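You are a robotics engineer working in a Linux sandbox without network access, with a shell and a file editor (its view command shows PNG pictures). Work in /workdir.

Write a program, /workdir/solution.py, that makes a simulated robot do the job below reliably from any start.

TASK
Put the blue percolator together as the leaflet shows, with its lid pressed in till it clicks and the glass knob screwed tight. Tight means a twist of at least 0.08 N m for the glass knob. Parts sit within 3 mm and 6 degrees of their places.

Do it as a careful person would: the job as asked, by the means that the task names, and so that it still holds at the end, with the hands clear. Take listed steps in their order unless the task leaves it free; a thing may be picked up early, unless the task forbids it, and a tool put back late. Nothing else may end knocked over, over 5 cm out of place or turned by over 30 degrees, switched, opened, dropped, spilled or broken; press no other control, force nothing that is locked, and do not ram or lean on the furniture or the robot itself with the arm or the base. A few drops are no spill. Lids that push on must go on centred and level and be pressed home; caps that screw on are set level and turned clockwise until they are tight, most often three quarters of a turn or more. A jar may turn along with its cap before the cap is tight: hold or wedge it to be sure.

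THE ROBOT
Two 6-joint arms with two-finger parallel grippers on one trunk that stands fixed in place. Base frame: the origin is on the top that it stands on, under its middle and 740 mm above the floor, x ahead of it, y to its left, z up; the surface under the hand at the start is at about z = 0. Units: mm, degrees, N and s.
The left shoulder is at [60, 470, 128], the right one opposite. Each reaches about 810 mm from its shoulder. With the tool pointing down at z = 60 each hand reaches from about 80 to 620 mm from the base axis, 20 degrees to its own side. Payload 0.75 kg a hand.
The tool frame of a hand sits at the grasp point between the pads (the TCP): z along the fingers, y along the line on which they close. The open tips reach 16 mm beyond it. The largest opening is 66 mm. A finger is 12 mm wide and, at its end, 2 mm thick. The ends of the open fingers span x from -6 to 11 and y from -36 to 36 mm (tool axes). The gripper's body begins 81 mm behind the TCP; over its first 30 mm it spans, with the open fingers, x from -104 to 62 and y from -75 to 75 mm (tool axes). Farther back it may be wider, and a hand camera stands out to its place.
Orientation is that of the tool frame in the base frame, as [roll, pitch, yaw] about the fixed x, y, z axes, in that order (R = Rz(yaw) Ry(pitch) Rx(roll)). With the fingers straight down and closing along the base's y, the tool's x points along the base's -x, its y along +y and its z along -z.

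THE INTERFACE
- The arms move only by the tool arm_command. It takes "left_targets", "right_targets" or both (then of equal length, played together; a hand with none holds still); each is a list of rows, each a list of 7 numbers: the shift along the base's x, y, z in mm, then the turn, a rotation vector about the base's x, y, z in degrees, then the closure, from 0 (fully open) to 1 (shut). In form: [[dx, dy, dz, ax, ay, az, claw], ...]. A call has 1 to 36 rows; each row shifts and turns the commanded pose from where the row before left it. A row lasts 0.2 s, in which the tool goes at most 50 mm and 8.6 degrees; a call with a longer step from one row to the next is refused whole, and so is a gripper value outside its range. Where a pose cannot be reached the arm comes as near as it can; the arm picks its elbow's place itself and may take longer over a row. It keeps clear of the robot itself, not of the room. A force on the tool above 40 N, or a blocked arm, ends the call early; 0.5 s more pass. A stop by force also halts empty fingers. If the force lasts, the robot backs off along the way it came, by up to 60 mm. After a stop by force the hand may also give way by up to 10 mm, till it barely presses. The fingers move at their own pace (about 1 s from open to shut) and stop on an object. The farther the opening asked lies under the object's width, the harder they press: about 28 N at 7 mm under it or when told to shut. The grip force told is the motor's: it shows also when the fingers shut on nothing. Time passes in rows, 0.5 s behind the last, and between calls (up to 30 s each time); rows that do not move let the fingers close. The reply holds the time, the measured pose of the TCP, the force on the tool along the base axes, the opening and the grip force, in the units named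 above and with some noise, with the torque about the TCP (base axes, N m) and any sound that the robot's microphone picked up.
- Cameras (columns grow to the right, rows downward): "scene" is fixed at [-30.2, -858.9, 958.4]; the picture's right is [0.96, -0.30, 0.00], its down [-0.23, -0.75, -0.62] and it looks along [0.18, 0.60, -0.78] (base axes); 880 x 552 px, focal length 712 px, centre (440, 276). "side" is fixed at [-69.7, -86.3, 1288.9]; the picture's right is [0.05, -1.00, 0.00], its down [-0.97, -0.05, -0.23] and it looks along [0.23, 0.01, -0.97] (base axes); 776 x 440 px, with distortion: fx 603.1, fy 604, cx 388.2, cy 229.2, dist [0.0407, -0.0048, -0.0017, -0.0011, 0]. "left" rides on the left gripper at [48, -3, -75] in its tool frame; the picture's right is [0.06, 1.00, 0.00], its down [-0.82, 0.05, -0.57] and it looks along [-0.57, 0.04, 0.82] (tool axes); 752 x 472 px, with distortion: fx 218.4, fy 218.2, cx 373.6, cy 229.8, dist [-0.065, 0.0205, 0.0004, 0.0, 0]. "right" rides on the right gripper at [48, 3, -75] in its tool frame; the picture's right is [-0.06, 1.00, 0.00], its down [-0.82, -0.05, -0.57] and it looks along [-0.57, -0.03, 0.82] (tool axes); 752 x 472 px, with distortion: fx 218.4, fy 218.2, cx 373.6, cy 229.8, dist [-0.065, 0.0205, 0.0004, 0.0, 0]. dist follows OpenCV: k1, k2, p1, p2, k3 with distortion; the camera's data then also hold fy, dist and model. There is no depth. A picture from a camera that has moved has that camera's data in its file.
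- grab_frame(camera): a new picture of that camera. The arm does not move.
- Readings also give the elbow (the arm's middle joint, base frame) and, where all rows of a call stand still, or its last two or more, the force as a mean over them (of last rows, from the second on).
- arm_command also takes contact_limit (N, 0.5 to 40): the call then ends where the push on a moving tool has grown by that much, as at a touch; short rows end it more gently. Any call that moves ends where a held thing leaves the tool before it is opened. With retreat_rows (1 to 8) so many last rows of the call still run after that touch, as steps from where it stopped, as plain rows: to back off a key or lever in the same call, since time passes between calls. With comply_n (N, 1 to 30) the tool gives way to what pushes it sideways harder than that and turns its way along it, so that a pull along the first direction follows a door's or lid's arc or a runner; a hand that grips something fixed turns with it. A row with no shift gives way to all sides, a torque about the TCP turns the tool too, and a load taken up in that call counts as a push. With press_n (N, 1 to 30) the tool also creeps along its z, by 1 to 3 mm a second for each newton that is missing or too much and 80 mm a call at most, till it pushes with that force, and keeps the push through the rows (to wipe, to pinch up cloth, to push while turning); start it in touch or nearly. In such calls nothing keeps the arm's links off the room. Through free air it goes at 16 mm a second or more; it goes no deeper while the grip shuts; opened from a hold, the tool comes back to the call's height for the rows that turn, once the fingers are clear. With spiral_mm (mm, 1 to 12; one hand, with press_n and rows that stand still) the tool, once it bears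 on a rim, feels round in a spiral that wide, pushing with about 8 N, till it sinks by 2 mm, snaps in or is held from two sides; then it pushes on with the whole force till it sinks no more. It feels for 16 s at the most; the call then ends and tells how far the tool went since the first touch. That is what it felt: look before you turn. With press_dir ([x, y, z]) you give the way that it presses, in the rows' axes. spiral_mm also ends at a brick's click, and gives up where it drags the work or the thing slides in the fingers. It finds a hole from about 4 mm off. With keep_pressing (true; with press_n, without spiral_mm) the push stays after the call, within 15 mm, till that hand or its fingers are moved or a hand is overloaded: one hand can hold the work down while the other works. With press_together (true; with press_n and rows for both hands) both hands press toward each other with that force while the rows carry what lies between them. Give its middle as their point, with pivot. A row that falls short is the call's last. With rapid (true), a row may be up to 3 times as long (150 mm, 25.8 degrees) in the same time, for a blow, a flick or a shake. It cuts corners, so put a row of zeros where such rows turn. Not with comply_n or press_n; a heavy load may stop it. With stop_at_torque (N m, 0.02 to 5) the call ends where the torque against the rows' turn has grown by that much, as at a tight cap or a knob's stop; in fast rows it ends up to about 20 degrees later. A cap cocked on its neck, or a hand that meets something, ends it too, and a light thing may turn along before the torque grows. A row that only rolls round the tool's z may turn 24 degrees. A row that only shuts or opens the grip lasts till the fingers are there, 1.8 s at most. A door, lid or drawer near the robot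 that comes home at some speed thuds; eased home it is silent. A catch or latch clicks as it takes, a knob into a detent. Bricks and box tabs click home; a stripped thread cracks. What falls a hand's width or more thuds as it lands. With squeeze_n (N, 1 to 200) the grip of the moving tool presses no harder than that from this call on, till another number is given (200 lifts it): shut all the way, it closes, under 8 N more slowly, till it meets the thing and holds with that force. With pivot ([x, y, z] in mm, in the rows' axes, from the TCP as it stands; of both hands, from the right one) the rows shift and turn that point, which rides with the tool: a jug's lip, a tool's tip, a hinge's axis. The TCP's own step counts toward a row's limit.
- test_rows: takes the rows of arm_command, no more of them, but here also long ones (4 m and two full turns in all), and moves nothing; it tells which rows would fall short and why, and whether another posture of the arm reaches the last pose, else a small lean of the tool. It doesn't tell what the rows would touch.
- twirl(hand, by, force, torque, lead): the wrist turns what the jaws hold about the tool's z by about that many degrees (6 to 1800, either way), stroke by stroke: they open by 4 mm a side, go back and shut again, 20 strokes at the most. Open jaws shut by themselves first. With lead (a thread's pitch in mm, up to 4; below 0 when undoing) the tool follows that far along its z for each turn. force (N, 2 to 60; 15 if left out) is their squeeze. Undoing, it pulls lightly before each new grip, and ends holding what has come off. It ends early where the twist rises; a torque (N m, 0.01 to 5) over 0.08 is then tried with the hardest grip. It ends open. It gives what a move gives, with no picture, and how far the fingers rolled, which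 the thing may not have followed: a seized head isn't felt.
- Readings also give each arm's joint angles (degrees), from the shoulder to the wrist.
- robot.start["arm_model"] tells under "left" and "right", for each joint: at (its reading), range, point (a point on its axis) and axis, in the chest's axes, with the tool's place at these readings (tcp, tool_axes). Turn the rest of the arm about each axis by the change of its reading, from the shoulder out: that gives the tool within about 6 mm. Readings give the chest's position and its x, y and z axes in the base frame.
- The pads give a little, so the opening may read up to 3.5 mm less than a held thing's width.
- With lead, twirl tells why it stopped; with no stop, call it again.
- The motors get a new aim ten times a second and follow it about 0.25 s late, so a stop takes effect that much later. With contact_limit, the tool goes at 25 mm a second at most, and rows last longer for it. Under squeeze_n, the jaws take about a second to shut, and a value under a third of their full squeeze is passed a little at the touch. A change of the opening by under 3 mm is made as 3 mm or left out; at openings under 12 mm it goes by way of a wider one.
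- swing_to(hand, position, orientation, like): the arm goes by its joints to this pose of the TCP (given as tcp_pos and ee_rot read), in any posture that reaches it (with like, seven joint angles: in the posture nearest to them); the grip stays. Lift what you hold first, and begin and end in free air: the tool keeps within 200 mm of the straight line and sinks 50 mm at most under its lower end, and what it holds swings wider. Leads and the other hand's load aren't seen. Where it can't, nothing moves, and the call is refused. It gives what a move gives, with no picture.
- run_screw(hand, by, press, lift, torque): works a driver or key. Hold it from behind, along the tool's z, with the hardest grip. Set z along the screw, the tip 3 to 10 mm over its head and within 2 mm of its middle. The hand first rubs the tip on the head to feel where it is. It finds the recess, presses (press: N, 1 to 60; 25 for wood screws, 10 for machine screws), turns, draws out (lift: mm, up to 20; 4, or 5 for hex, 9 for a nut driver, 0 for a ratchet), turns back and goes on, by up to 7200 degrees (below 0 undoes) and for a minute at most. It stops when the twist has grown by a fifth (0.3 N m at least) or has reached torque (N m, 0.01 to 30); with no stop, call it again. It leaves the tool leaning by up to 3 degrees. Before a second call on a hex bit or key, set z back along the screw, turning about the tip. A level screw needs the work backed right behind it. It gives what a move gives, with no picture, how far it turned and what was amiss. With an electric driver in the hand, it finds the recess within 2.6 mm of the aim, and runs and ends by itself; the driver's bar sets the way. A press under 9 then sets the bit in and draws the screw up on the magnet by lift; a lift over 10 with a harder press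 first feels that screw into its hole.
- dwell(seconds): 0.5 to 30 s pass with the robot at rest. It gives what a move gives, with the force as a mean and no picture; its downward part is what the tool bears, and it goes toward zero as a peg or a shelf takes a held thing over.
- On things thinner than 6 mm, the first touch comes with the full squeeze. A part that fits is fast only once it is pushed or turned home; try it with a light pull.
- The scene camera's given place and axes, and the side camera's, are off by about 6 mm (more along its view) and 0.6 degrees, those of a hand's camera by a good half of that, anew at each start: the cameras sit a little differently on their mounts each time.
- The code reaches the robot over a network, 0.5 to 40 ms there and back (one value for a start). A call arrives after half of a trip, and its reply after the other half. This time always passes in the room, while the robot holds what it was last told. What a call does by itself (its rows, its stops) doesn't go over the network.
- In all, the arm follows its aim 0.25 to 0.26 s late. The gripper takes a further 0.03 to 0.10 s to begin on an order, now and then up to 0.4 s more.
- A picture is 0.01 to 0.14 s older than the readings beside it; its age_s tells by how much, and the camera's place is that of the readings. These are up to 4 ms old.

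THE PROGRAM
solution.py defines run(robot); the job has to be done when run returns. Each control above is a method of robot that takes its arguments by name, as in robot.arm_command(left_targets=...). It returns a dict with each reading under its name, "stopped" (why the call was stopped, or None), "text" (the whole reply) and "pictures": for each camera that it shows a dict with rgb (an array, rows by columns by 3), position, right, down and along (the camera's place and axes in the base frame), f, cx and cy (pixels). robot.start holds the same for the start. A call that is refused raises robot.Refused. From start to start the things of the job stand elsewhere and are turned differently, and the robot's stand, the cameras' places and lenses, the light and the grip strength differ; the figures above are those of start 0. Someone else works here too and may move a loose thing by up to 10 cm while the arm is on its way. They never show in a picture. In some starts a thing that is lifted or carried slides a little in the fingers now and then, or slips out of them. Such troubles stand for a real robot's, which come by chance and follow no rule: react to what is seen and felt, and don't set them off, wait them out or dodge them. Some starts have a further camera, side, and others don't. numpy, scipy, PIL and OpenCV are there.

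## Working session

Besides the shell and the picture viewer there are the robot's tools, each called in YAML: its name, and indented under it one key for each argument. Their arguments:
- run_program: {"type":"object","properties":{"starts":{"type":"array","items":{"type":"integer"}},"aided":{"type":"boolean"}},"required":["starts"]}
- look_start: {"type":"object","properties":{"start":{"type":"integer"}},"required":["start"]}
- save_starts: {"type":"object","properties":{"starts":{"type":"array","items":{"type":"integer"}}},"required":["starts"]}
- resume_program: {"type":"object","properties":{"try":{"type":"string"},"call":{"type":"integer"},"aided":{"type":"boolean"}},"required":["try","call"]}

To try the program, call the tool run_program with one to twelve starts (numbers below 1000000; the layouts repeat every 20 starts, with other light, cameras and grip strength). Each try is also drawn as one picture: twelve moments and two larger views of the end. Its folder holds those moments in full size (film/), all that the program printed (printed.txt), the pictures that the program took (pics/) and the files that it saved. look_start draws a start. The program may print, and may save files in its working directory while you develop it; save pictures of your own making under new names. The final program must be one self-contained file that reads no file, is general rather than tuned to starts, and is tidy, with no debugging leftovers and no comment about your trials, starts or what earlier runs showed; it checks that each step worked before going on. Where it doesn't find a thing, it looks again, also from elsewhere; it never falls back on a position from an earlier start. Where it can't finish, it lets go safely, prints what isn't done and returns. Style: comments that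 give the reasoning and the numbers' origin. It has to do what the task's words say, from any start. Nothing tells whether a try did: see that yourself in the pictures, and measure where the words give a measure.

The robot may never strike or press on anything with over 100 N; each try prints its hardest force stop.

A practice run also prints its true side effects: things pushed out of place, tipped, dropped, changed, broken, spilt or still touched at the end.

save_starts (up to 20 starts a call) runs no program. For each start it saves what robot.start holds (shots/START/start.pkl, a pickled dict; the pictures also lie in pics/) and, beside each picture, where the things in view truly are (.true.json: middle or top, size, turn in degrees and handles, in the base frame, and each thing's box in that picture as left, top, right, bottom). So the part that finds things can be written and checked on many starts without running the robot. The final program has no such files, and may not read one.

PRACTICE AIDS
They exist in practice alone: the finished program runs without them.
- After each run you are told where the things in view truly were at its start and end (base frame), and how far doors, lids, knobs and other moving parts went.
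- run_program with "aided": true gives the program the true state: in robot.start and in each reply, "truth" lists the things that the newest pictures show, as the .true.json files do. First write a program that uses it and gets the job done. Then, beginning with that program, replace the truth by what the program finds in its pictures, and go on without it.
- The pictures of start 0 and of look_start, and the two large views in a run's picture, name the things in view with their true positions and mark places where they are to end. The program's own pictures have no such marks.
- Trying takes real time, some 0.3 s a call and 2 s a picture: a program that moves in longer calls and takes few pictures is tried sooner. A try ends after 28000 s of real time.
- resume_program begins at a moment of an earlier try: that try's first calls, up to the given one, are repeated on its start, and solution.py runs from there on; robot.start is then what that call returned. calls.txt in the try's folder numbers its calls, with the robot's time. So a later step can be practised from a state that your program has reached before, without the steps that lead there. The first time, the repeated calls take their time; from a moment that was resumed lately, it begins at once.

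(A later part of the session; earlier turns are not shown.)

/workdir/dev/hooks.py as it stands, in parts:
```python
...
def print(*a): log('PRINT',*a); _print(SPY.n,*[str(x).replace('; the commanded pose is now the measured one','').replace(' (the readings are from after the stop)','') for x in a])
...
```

run_program:
  starts: [412,413,414,415,416,417,418,419,421,422,432,434]

```text
start 412: the program ran to its end; ended at 611 s after 594 calls; force stops 0; side effects: none; picture: runs/055_start412/film.png
truly, at the start (base frame, mm): percolator pot middle [152.0, -122.0, 68.0], turned 162.0 degrees; pump stem middle [172.0, 37.0, 68.0], turned -93.0 degrees; percolator basket middle [196.0, 120.0, 23.0], turned 157.0 degrees; spreader plate middle [100.0, 246.0, 9.0], turned -42.0 degrees; percolator lid middle [82.0, -295.0, 14.0], turned -105.0 degrees; glass knob middle [336.0, -350.0, 15.0], turned 41.0 degrees; leaflet middle [471.0, -459.0, 133.0], turned -94.0 degrees
truly, at the end (base frame, mm): percolator pot middle [152.0, -121.0, 68.0], turned 157.0 degrees; pump stem middle [154.0, -121.0, 72.0], turned -100.0 degrees; percolator basket middle [155.0, -121.0, 98.0], turned 158.0 degrees; spreader plate middle [155.0, -121.0, 125.0], turned -28.0 degrees; percolator lid middle [154.0, -122.0, 143.0], turned -121.0 degrees; glass knob middle [154.0, -122.0, 165.0], turned 160.0 degrees; leaflet middle [471.0, -459.0, 133.0], turned -94.0 degrees
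Setback: the basket isn't where it was.
The percolator is put together.

start 413: the program ran to its end; ended at 405 s after 424 calls; force stops 0; side effects: none; picture: runs/055_start413/film.png
truly, at the start (base frame, mm): percolator pot middle [57.0, -263.0, 68.0], turned 173.0 degrees; pump stem middle [239.0, -82.0, 68.0], turned -136.0 degrees; percolator basket middle [145.0, -62.0, 23.0], turned 83.0 degrees; spreader plate middle [178.0, 45.0, 9.0], turned 129.0 degrees; percolator lid middle [328.0, -304.0, 14.0], turned -142.0 degrees; glass knob middle [302.0, -593.0, 15.0], turned -49.0 degrees; leaflet middle [509.0, -462.0, 133.0], turned -97.0 degrees
truly, at the end (base frame, mm): percolator pot middle [58.0, -266.0, 68.0], turned 167.0 degrees; pump stem middle [60.0, -266.0, 72.0], turned -109.0 degrees; percolator basket middle [60.0, -265.0, 98.0], turned 88.0 degrees; spreader plate middle [60.0, -265.0, 125.0], turned 137.0 degrees; percolator lid middle [60.0, -266.0, 143.0], turned -90.0 degrees; glass knob middle [60.0, -266.0, 165.0], turned -164.0 degrees; leaflet middle [509.0, -462.0, 133.0], turned -97.0 degrees
The percolator is put together.

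start 414: the program ran to its end; ended at 487 s after 484 calls; force stops 0; side effects: none; picture: runs/055_start414/film.png
truly, at the start (base frame, mm): percolator pot middle [152.0, -171.0, 68.0], turned 29.0 degrees; pump stem middle [373.0, -63.0, 68.0], turned 31.0 degrees; percolator basket middle [324.0, 51.0, 23.0], turned -136.0 degrees; spreader plate middle [374.0, 192.0, 9.0], turned 9.0 degrees; percolator lid middle [262.0, -418.0, 14.0], turned 58.0 degrees; glass knob middle [210.0, -569.0, 15.0], turned 176.0 degrees; leaflet middle [563.0, -414.0, 133.0], turned -84.0 degrees
truly, at the end (base frame, mm): percolator pot middle [150.0, -173.0, 68.0], turned 23.0 degrees; pump stem middle [148.0, -174.0, 72.0], turned 146.0 degrees; percolator basket middle [148.0, -174.0, 98.0], turned -135.0 degrees; spreader plate middle [148.0, -174.0, 125.0], turned -4.0 degrees; percolator lid middle [148.0, -174.0, 143.0], turned 109.0 degrees; glass knob middle [148.0, -174.0, 165.0], turned 64.0 degrees; leaflet middle [563.0, -414.0, 133.0], turned -84.0 degrees
Setback: the plate isn't where it was.
The percolator is put together.

start 415: the program ran to its end; ended at 545 s after 554 calls; force stops 0; side effects: none; picture: runs/055_start415/film.png
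truly, at the start (base frame, mm): percolator pot middle [227.0, -233.0, 68.0], turned -175.0 degrees; pump stem middle [301.0, -35.0, 68.0], turned 130.0 degrees; percolator basket middle [319.0, 390.0, 23.0], turned -130.0 degrees; spreader plate middle [266.0, 64.0, 9.0], turned -168.0 degrees; percolator lid middle [311.0, -442.0, 14.0], turned 171.0 degrees; glass knob middle [177.0, -407.0, 15.0], turned -121.0 degrees; leaflet middle [532.0, -471.0, 133.0], turned -92.0 degrees
truly, at the end (base frame, mm): percolator pot middle [228.0, -230.0, 68.0], turned -180.0 degrees; pump stem middle [229.0, -230.0, 72.0], turned 123.0 degrees; percolator basket middle [230.0, -230.0, 98.0], turned 152.0 degrees; spreader plate middle [230.0, -230.0, 125.0], turned 173.0 degrees; percolator lid middle [230.0, -230.0, 143.0], turned -130.0 degrees; glass knob middle [230.0, -230.0, 165.0], turned 62.0 degrees; leaflet middle [532.0, -471.0, 133.0], turned -92.0 degrees
Setback: the right arm stopped: stopped in row 8 (right hand): the held thing left the tool; the commanded pose is now the measured one.
The percolator is put together.

start 416: the program ran to its end; ended at 625 s after 623 calls; force stops 0; side effects: none; picture: runs/055_start416/film.png
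truly, at the start (base frame, mm): percolator pot middle [293.0, -146.0, 68.0], turned -171.0 degrees; pump stem middle [265.0, 138.0, 68.0], turned -26.0 degrees; percolator basket middle [198.0, 20.0, 23.0], turned 175.0 degrees; spreader plate middle [340.0, 236.0, 9.0], turned 79.0 degrees; percolator lid middle [308.0, -310.0, 14.0], turned -93.0 degrees; glass knob middle [216.0, -429.0, 15.0], turned -46.0 degrees; leaflet middle [574.0, -455.0, 133.0], turned -102.0 degrees
truly, at the end (base frame, mm): percolator pot middle [297.0, -145.0, 68.0], turned -176.0 degrees; pump stem middle [299.0, -144.0, 72.0], turned -86.0 degrees; percolator basket middle [299.0, -144.0, 98.0], turned 154.0 degrees; spreader plate middle [299.0, -144.0, 125.0], turned 26.0 degrees; percolator lid middle [298.0, -145.0, 143.0], turned -64.0 degrees; glass knob middle [298.0, -145.0, 165.0], turned 137.0 degrees; leaflet middle [574.0, -455.0, 133.0], turned -102.0 degrees
The percolator is put together.

start 417: the program ran to its end; ended at 458 s after 466 calls; force stops 0; side effects: none; picture: runs/055_start417/film.png
truly, at the start (base frame, mm): percolator pot middle [241.0, -15.0, 68.0], turned -73.0 degrees; pump stem middle [418.0, 225.0, 68.0], turned -64.0 degrees; percolator basket middle [289.0, 308.0, 23.0], turned 160.0 degrees; spreader plate middle [312.0, 197.0, 9.0], turned -142.0 degrees; percolator lid middle [270.0, -218.0, 14.0], turned -100.0 degrees; glass knob middle [267.0, -498.0, 15.0], turned 139.0 degrees; leaflet middle [604.0, -270.0, 133.0], turned -105.0 degrees
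truly, at the end (base frame, mm): percolator pot middle [242.0, -13.0, 68.0], turned -84.0 degrees; pump stem middle [242.0, -12.0, 72.0], turned -110.0 degrees; percolator basket middle [242.0, -12.0, 98.0], turned 0.0 degrees; spreader plate middle [241.0, -12.0, 125.0], turned 90.0 degrees; percolator lid middle [242.0, -12.0, 143.0], turned -143.0 degrees; glass knob middle [242.0, -12.0, 165.0], turned -8.0 degrees; leaflet middle [604.0, -270.0, 133.0], turned -105.0 degrees
The percolator is put together.

start 418: the program ran to its end; ended at 536 s after 555 calls; force stops 0; side effects: none; picture: runs/055_start418/film.png
truly, at the start (base frame, mm): percolator pot middle [262.0, -173.0, 68.0], turned -160.0 degrees; pump stem middle [46.0, -147.0, 68.0], turned 34.0 degrees; percolator basket middle [319.0, 152.0, 23.0], turned -104.0 degrees; spreader plate middle [288.0, 11.0, 9.0], turned -167.0 degrees; percolator lid middle [221.0, -568.0, 14.0], turned -99.0 degrees; glass knob middle [149.0, -349.0, 15.0], turned 87.0 degrees; leaflet middle [540.0, -425.0, 133.0], turned -80.0 degrees
truly, at the end (base frame, mm): percolator pot middle [264.0, -171.0, 68.0], turned -166.0 degrees; pump stem middle [266.0, -170.0, 72.0], turned -9.0 degrees; percolator basket middle [267.0, -171.0, 98.0], turned -159.0 degrees; spreader plate middle [267.0, -171.0, 125.0], turned 174.0 degrees; percolator lid middle [266.0, -171.0, 143.0], turned -19.0 degrees; glass knob middle [266.0, -171.0, 165.0], turned -147.0 degrees; leaflet middle [540.0, -425.0, 133.0], turned -80.0 degrees
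The percolator is put together.

start 419: the program ran to its end; ended at 567 s after 583 calls; force stops 0; side effects: none; picture: runs/055_start419/film.png
truly, at the start (base frame, mm): percolator pot middle [250.0, -69.0, 68.0], turned 128.0 degrees; pump stem middle [76.0, 284.0, 68.0], turned 67.0 degrees; percolator basket middle [138.0, 118.0, 23.0], turned -91.0 degrees; spreader plate middle [244.0, 175.0, 9.0], turned -101.0 degrees; percolator lid middle [368.0, -348.0, 14.0], turned -40.0 degrees; glass knob middle [78.0, -337.0, 15.0], turned 132.0 degrees; leaflet middle [583.0, -351.0, 133.0], turned -82.0 degrees
truly, at the end (base frame, mm): percolator pot middle [251.0, -69.0, 68.0], turned 124.0 degrees; pump stem middle [251.0, -70.0, 72.0], turned 43.0 degrees; percolator basket middle [252.0, -70.0, 98.0], turned -115.0 degrees; spreader plate middle [252.0, -70.0, 125.0], turned 110.0 degrees; percolator lid middle [251.0, -70.0, 143.0], turned -15.0 degrees; glass knob middle [251.0, -70.0, 165.0], turned -112.0 degrees; leaflet middle [583.0, -351.0, 133.0], turned -82.0 degrees
Setback: the lid isn't where it was.
The percolator is put together.

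start 421: the program ran to its end; ended at 509 s after 526 calls; force stops 0; side effects: none; picture: runs/055_start421/film.png
truly, at the start (base frame, mm): percolator pot middle [218.0, 18.0, 68.0], turned -13.0 degrees; pump stem middle [310.0, 141.0, 68.0], turned 179.0 degrees; percolator basket middle [-4.0, 146.0, 23.0], turned 174.0 degrees; spreader plate middle [431.0, 187.0, 9.0], turned 47.0 degrees; percolator lid middle [47.0, -140.0, 14.0], turned -171.0 degrees; glass knob middle [191.0, -487.0, 15.0], turned 156.0 degrees; leaflet middle [398.0, -383.0, 133.0], turned -91.0 degrees
truly, at the end (base frame, mm): percolator pot middle [215.0, 19.0, 68.0], turned -16.0 degrees; pump stem middle [213.0, 19.0, 72.0], turned 156.0 degrees; percolator basket middle [214.0, 19.0, 98.0], turned -156.0 degrees; spreader plate middle [213.0, 20.0, 125.0], turned -20.0 degrees; percolator lid middle [213.0, 20.0, 143.0], turned 59.0 degrees; glass knob middle [213.0, 20.0, 165.0], turned 27.0 degrees; leaflet middle [398.0, -383.0, 133.0], turned -91.0 degrees
The percolator is put together.

start 422: the program ran to its end; ended at 578 s after 577 calls; force stops 0; side effects: none; picture: runs/055_start422/film.png
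truly, at the start (base frame, mm): percolator pot middle [243.0, 73.0, 68.0], turned -130.0 degrees; pump stem middle [323.0, 421.0, 68.0], turned -153.0 degrees; percolator basket middle [135.0, 313.0, 23.0], turned -32.0 degrees; spreader plate middle [335.0, 255.0, 9.0], turned -148.0 degrees; percolator lid middle [218.0, -280.0, 14.0], turned -125.0 degrees; glass knob middle [321.0, -417.0, 15.0], turned 124.0 degrees; leaflet middle [490.0, -453.0, 133.0], turned -93.0 degrees
truly, at the end (base frame, mm): percolator pot middle [243.0, 71.0, 68.0], turned -131.0 degrees; pump stem middle [244.0, 71.0, 72.0], turned 153.0 degrees; percolator basket middle [244.0, 71.0, 98.0], turned -34.0 degrees; spreader plate middle [245.0, 71.0, 125.0], turned -176.0 degrees; percolator lid middle [244.0, 72.0, 143.0], turned 140.0 degrees; glass knob middle [244.0, 72.0, 165.0], turned -151.0 degrees; leaflet middle [490.0, -453.0, 133.0], turned -93.0 degrees
Setback: the left arm stopped: stopped in row 1 (left hand): the held thing left the tool; the commanded pose is now the measured one.
Setback: the lid isn't where it was.
The percolator is put together.

start 432: the program ran to its end; ended at 555 s after 561 calls; force stops 0; side effects: none; picture: runs/055_start432/film.png
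truly, at the start (base frame, mm): percolator pot middle [152.0, -122.0, 68.0], turned 162.0 degrees; pump stem middle [172.0, 37.0, 68.0], turned -93.0 degrees; percolator basket middle [196.0, 120.0, 23.0], turned 157.0 degrees; spreader plate middle [100.0, 246.0, 9.0], turned -42.0 degrees; percolator lid middle [82.0, -295.0, 14.0], turned -105.0 degrees; glass knob middle [336.0, -350.0, 15.0], turned 41.0 degrees; leaflet middle [471.0, -459.0, 133.0], turned -94.0 degrees
truly, at the end (base frame, mm): percolator pot middle [152.0, -121.0, 68.0], turned 161.0 degrees; pump stem middle [154.0, -121.0, 72.0], turned -96.0 degrees; percolator basket middle [154.0, -120.0, 98.0], turned 153.0 degrees; spreader plate middle [154.0, -120.0, 125.0], turned -23.0 degrees; percolator lid middle [153.0, -121.0, 143.0], turned -114.0 degrees; glass knob middle [153.0, -121.0, 165.0], turned -172.0 degrees; leaflet middle [471.0, -459.0, 133.0], turned -94.0 degrees
Setback: the basket isn't where it was.
The percolator is put together.

start 434: the program ran to its end; ended at 509 s after 529 calls; force stops 0; side effects: none; picture: runs/055_start434/film.png
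truly, at the start (base frame, mm): percolator pot middle [152.0, -171.0, 68.0], turned 29.0 degrees; pump stem middle [373.0, -63.0, 68.0], turned 31.0 degrees; percolator basket middle [324.0, 51.0, 23.0], turned -136.0 degrees; spreader plate middle [374.0, 192.0, 9.0], turned 9.0 degrees; percolator lid middle [262.0, -418.0, 14.0], turned 58.0 degrees; glass knob middle [210.0, -569.0, 15.0], turned 176.0 degrees; leaflet middle [563.0, -414.0, 133.0], turned -84.0 degrees
truly, at the end (base frame, mm): percolator pot middle [152.0, -171.0, 68.0], turned 24.0 degrees; pump stem middle [151.0, -172.0, 72.0], turned 147.0 degrees; percolator basket middle [151.0, -172.0, 98.0], turned -136.0 degrees; spreader plate middle [151.0, -171.0, 125.0], turned -19.0 degrees; percolator lid middle [151.0, -172.0, 143.0], turned 109.0 degrees; glass knob middle [151.0, -172.0, 165.0], turned 65.0 degrees; leaflet middle [563.0, -414.0, 133.0], turned -84.0 degrees
The percolator is put together.
```

```bash
cd /workdir && tail -12 runs/054_start408/calls.txt | cut -c1-260
```

```text
647 639.9 s arm_command
648 640.6 s arm_command
649 641.3 s arm_command
650 642.5 s arm_command
651 643.2 s arm_command
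652 643.9 s arm_command
653 644.7 s arm_command
654 645.4 s arm_command
655 646.9 s arm_command
656 648.1 s arm_command
657 648.8 s arm_command
658 655.8 s arm_command
```

```bash
cd /workdir && cmp solution.py tmp/final_v4.py
tail -9 runs/055_start417/calls.txt
cat > solution.py <<'EOF'
import numpy as np
def run(robot):
    side = min(("left", "right"), key=lambda s: robot.start[s + "_tcp_pos"][2])
    def row(az, claw, n=1):
        return robot.arm_command(**{side + "_targets": [[0, 0, 0, 0, 0, az, claw]] * n})
    def mean(claw):
        t = [row(0, claw)[side + "_wrist_torque"][2] for _ in range(25)]
        return round(np.mean(t), 3), round(np.std(t) / 5, 3)
    print(side, "gap", robot.start[side + "_finger_gap"], "holding", mean(1))
    row(0, 0.1, 4)
    row(-4, 0.1, 2)
    print("free", mean(0.1))
EOF
```

```text
458 443.9 s arm_command
459 444.7 s arm_command
460 445.4 s arm_command
461 446.1 s arm_command
462 447.2 s arm_command
463 447.9 s arm_command
464 449.4 s arm_command
465 450.6 s arm_command
466 457.7 s arm_command
```

resume_program:
  try: "054_start408"
  call: 653
  aided: true

```text
start 408: the program ran to its end; ended at 684 s after 52 calls; force stops 0; side effects: none; picture: runs/056_start408/film.png
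truly, at the start (base frame, mm): percolator pot middle [223.0, -169.0, 68.0], turned -24.0 degrees; pump stem middle [337.0, 134.0, 68.0], turned 83.0 degrees; percolator basket middle [242.0, 144.0, 23.0], turned -80.0 degrees; spreader plate middle [372.0, 302.0, 9.0], turned 55.0 degrees; percolator lid middle [361.0, -354.0, 14.0], turned 100.0 degrees; glass knob middle [234.0, -498.0, 15.0], turned 166.0 degrees; leaflet middle [608.0, -424.0, 133.0], turned -86.0 degrees
truly, at the end (base frame, mm): percolator pot middle [223.0, -167.0, 68.0], turned -38.0 degrees; pump stem middle [222.0, -166.0, 72.0], turned 40.0 degrees; percolator basket middle [223.0, -165.0, 98.0], turned -117.0 degrees; spreader plate middle [223.0, -165.0, 125.0], turned -8.0 degrees; percolator lid middle [222.0, -166.0, 143.0], turned 123.0 degrees; glass knob middle [222.0, -166.0, 165.0], turned 11.0 degrees
right gap 30.8 holding (np.float64(0.196), np.float64(0.004))
free (np.float64(0.032), np.float64(0.004))
```

resume_program:
  try: "055_start417"
  call: 462
  aided: true

```text
start 417: the program ran to its end; ended at 486 s after 52 calls; force stops 0; side effects: none; picture: runs/057_start417/film.png
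truly, at the start (base frame, mm): percolator pot middle [241.0, -15.0, 68.0], turned -73.0 degrees; pump stem middle [418.0, 225.0, 68.0], turned -64.0 degrees; percolator basket middle [289.0, 308.0, 23.0], turned 160.0 degrees; spreader plate middle [312.0, 197.0, 9.0], turned -142.0 degrees; percolator lid middle [270.0, -218.0, 14.0], turned -100.0 degrees; glass knob middle [267.0, -498.0, 15.0], turned 139.0 degrees; leaflet middle [604.0, -270.0, 133.0], turned -105.0 degrees
truly, at the end (base frame, mm): percolator pot middle [242.0, -13.0, 68.0], turned -84.0 degrees; pump stem middle [242.0, -12.0, 72.0], turned -110.0 degrees; percolator basket middle [242.0, -12.0, 98.0], turned 0.0 degrees; spreader plate middle [241.0, -12.0, 125.0], turned 90.0 degrees; percolator lid middle [242.0, -12.0, 143.0], turned -143.0 degrees; glass knob middle [242.0, -12.0, 165.0], turned -8.0 degrees; leaflet middle [604.0, -270.0, 133.0], turned -105.0 degrees
right gap 30.8 holding (np.float64(0.136), np.float64(0.005))
free (np.float64(-0.004), np.float64(0.004))
```

```bash
cd /workdir && cp tmp/final_v4.py solution.py && cmp solution.py runs/055_start434/solution.py && cmp solution.py runs/054_start400/solution.py && echo same
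python3 -m pyflakes solution.py 2>&1 | head; awk 'length>115' solution.py | wc -l; grep -n "open(\|pickle\|truth\|imwrite\|imread\|np.load\|np.save" solution.py; grep -n -i -E "\b(trial|run [0-9]|start [0-9]|earlier run|debug|todo)" solution.py; grep -n "print(" solution.py; sed -n 1,40p solution.py
cat runs/05[45]*/printed.txt | sed -E 's/[0-9]+/N/g; s/(left|right) (arm|hand)/S \2/g' | sort | uniq -c | sort -rn
```

```text
same
python3.13: No module named pyflakes
0
2070:                print("Setback: %s." % what)
2088:                print("Setback: %s." % what)
2097:        print("Stopped: %s." % why)
2101:    print("Not done: %s." % "; ".join(left) if left else "The percolator is put together.")
"""Puts the blue percolator together: stem, basket, spreader plate, lid, glass knob.

The bores of basket and plate clear the stem by about half a millimetre, while the arms'
readings are off by millimetres and degrees. So every picture of a hand camera is matched
with the outlines of the round parts, and one Kalman filter learns from the matches both
where the parts are and how each arm's readings err. All moves are aimed with what it learnt.

Units: mm, degrees, N. A pose is a 4 x 4 matrix, in the base frame unless said otherwise.
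"""
import copy
import itertools
from collections import namedtuple

import cv2
import numpy as np


class Setback(Exception):
    """A step went wrong in a way that may be put right."""


class Failed(Exception):
    """The job can't be finished."""


# ---------------------------------------------------------------- geometry

UP = np.array([0.0, 0.0, 1.0])
norm = np.linalg.norm


def turn(v):
    """The matrix of a rotation vector."""
    return cv2.Rodrigues(np.radians(np.array(v, float)))[0]


def turn_of(R):
    """The rotation vector of a matrix (cv2.Rodrigues rounds small turns to zero)."""
    v = np.array([R[2, 1] - R[1, 2], R[0, 2] - R[2, 0], R[1, 0] - R[0, 1]]) / 2
    sin, cos = norm(v), (np.trace(R) - 1) / 2
     24 The percolator is put together.
      7 Setback: the S arm stopped: stopped in row N (S hand): the held thing left the tool; the commanded pose is now the measured one.
      4 Setback: the plate isn't where it was.
      4 Setback: the basket isn't where it was.
      3 Setback: the lid isn't where it was.
      2 Setback: the S arm stopped: out of reach.
      1 Setback: the plate has left the fingers.
      1 Setback: the knob didn't seem to rest on its thread.
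      1 Setback: the fingers met something above the knob.
```

View /workdir/runs/055_start434/film.png

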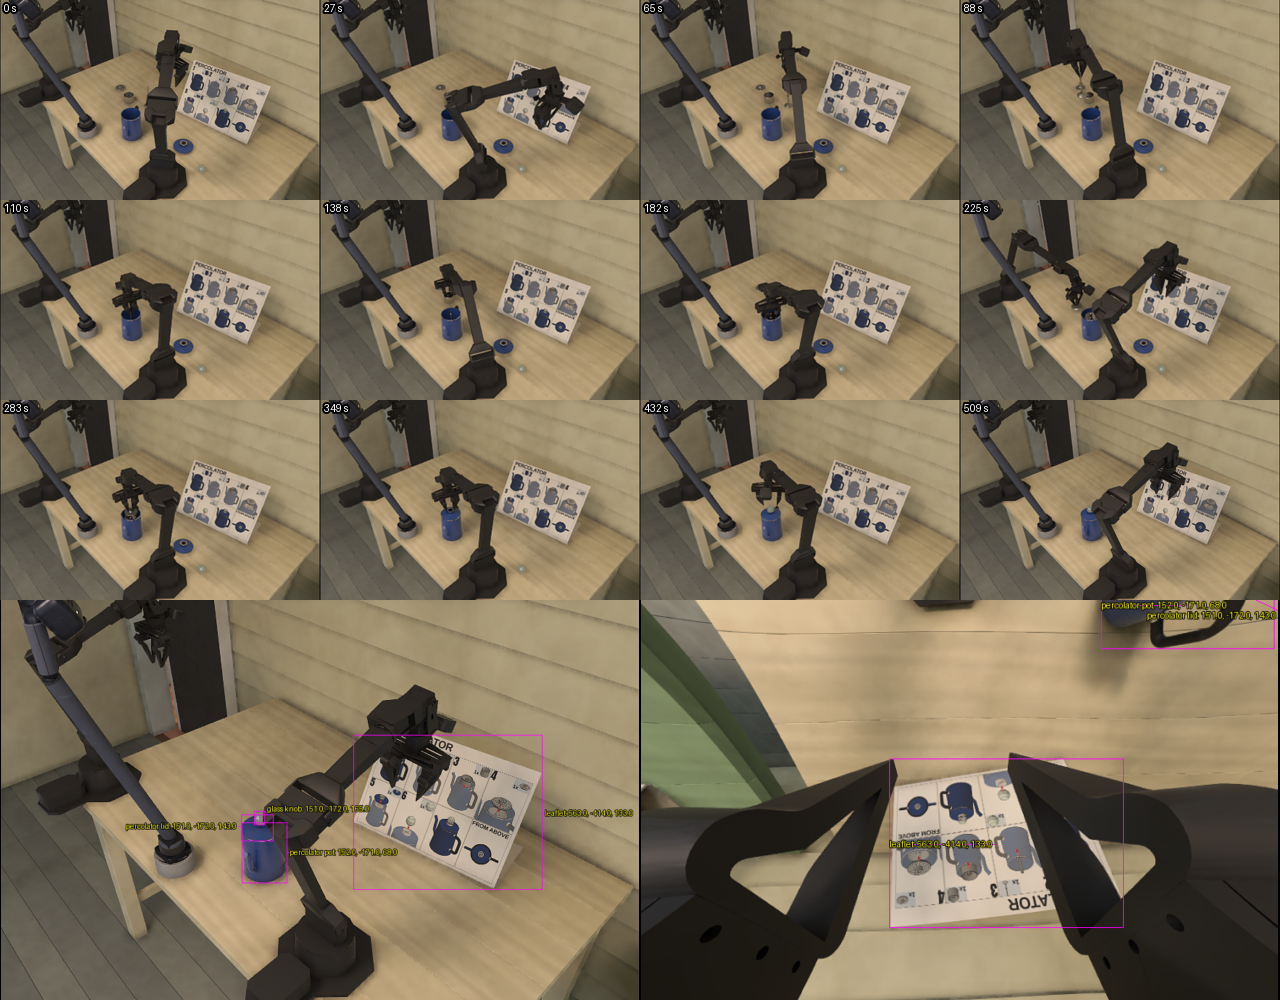

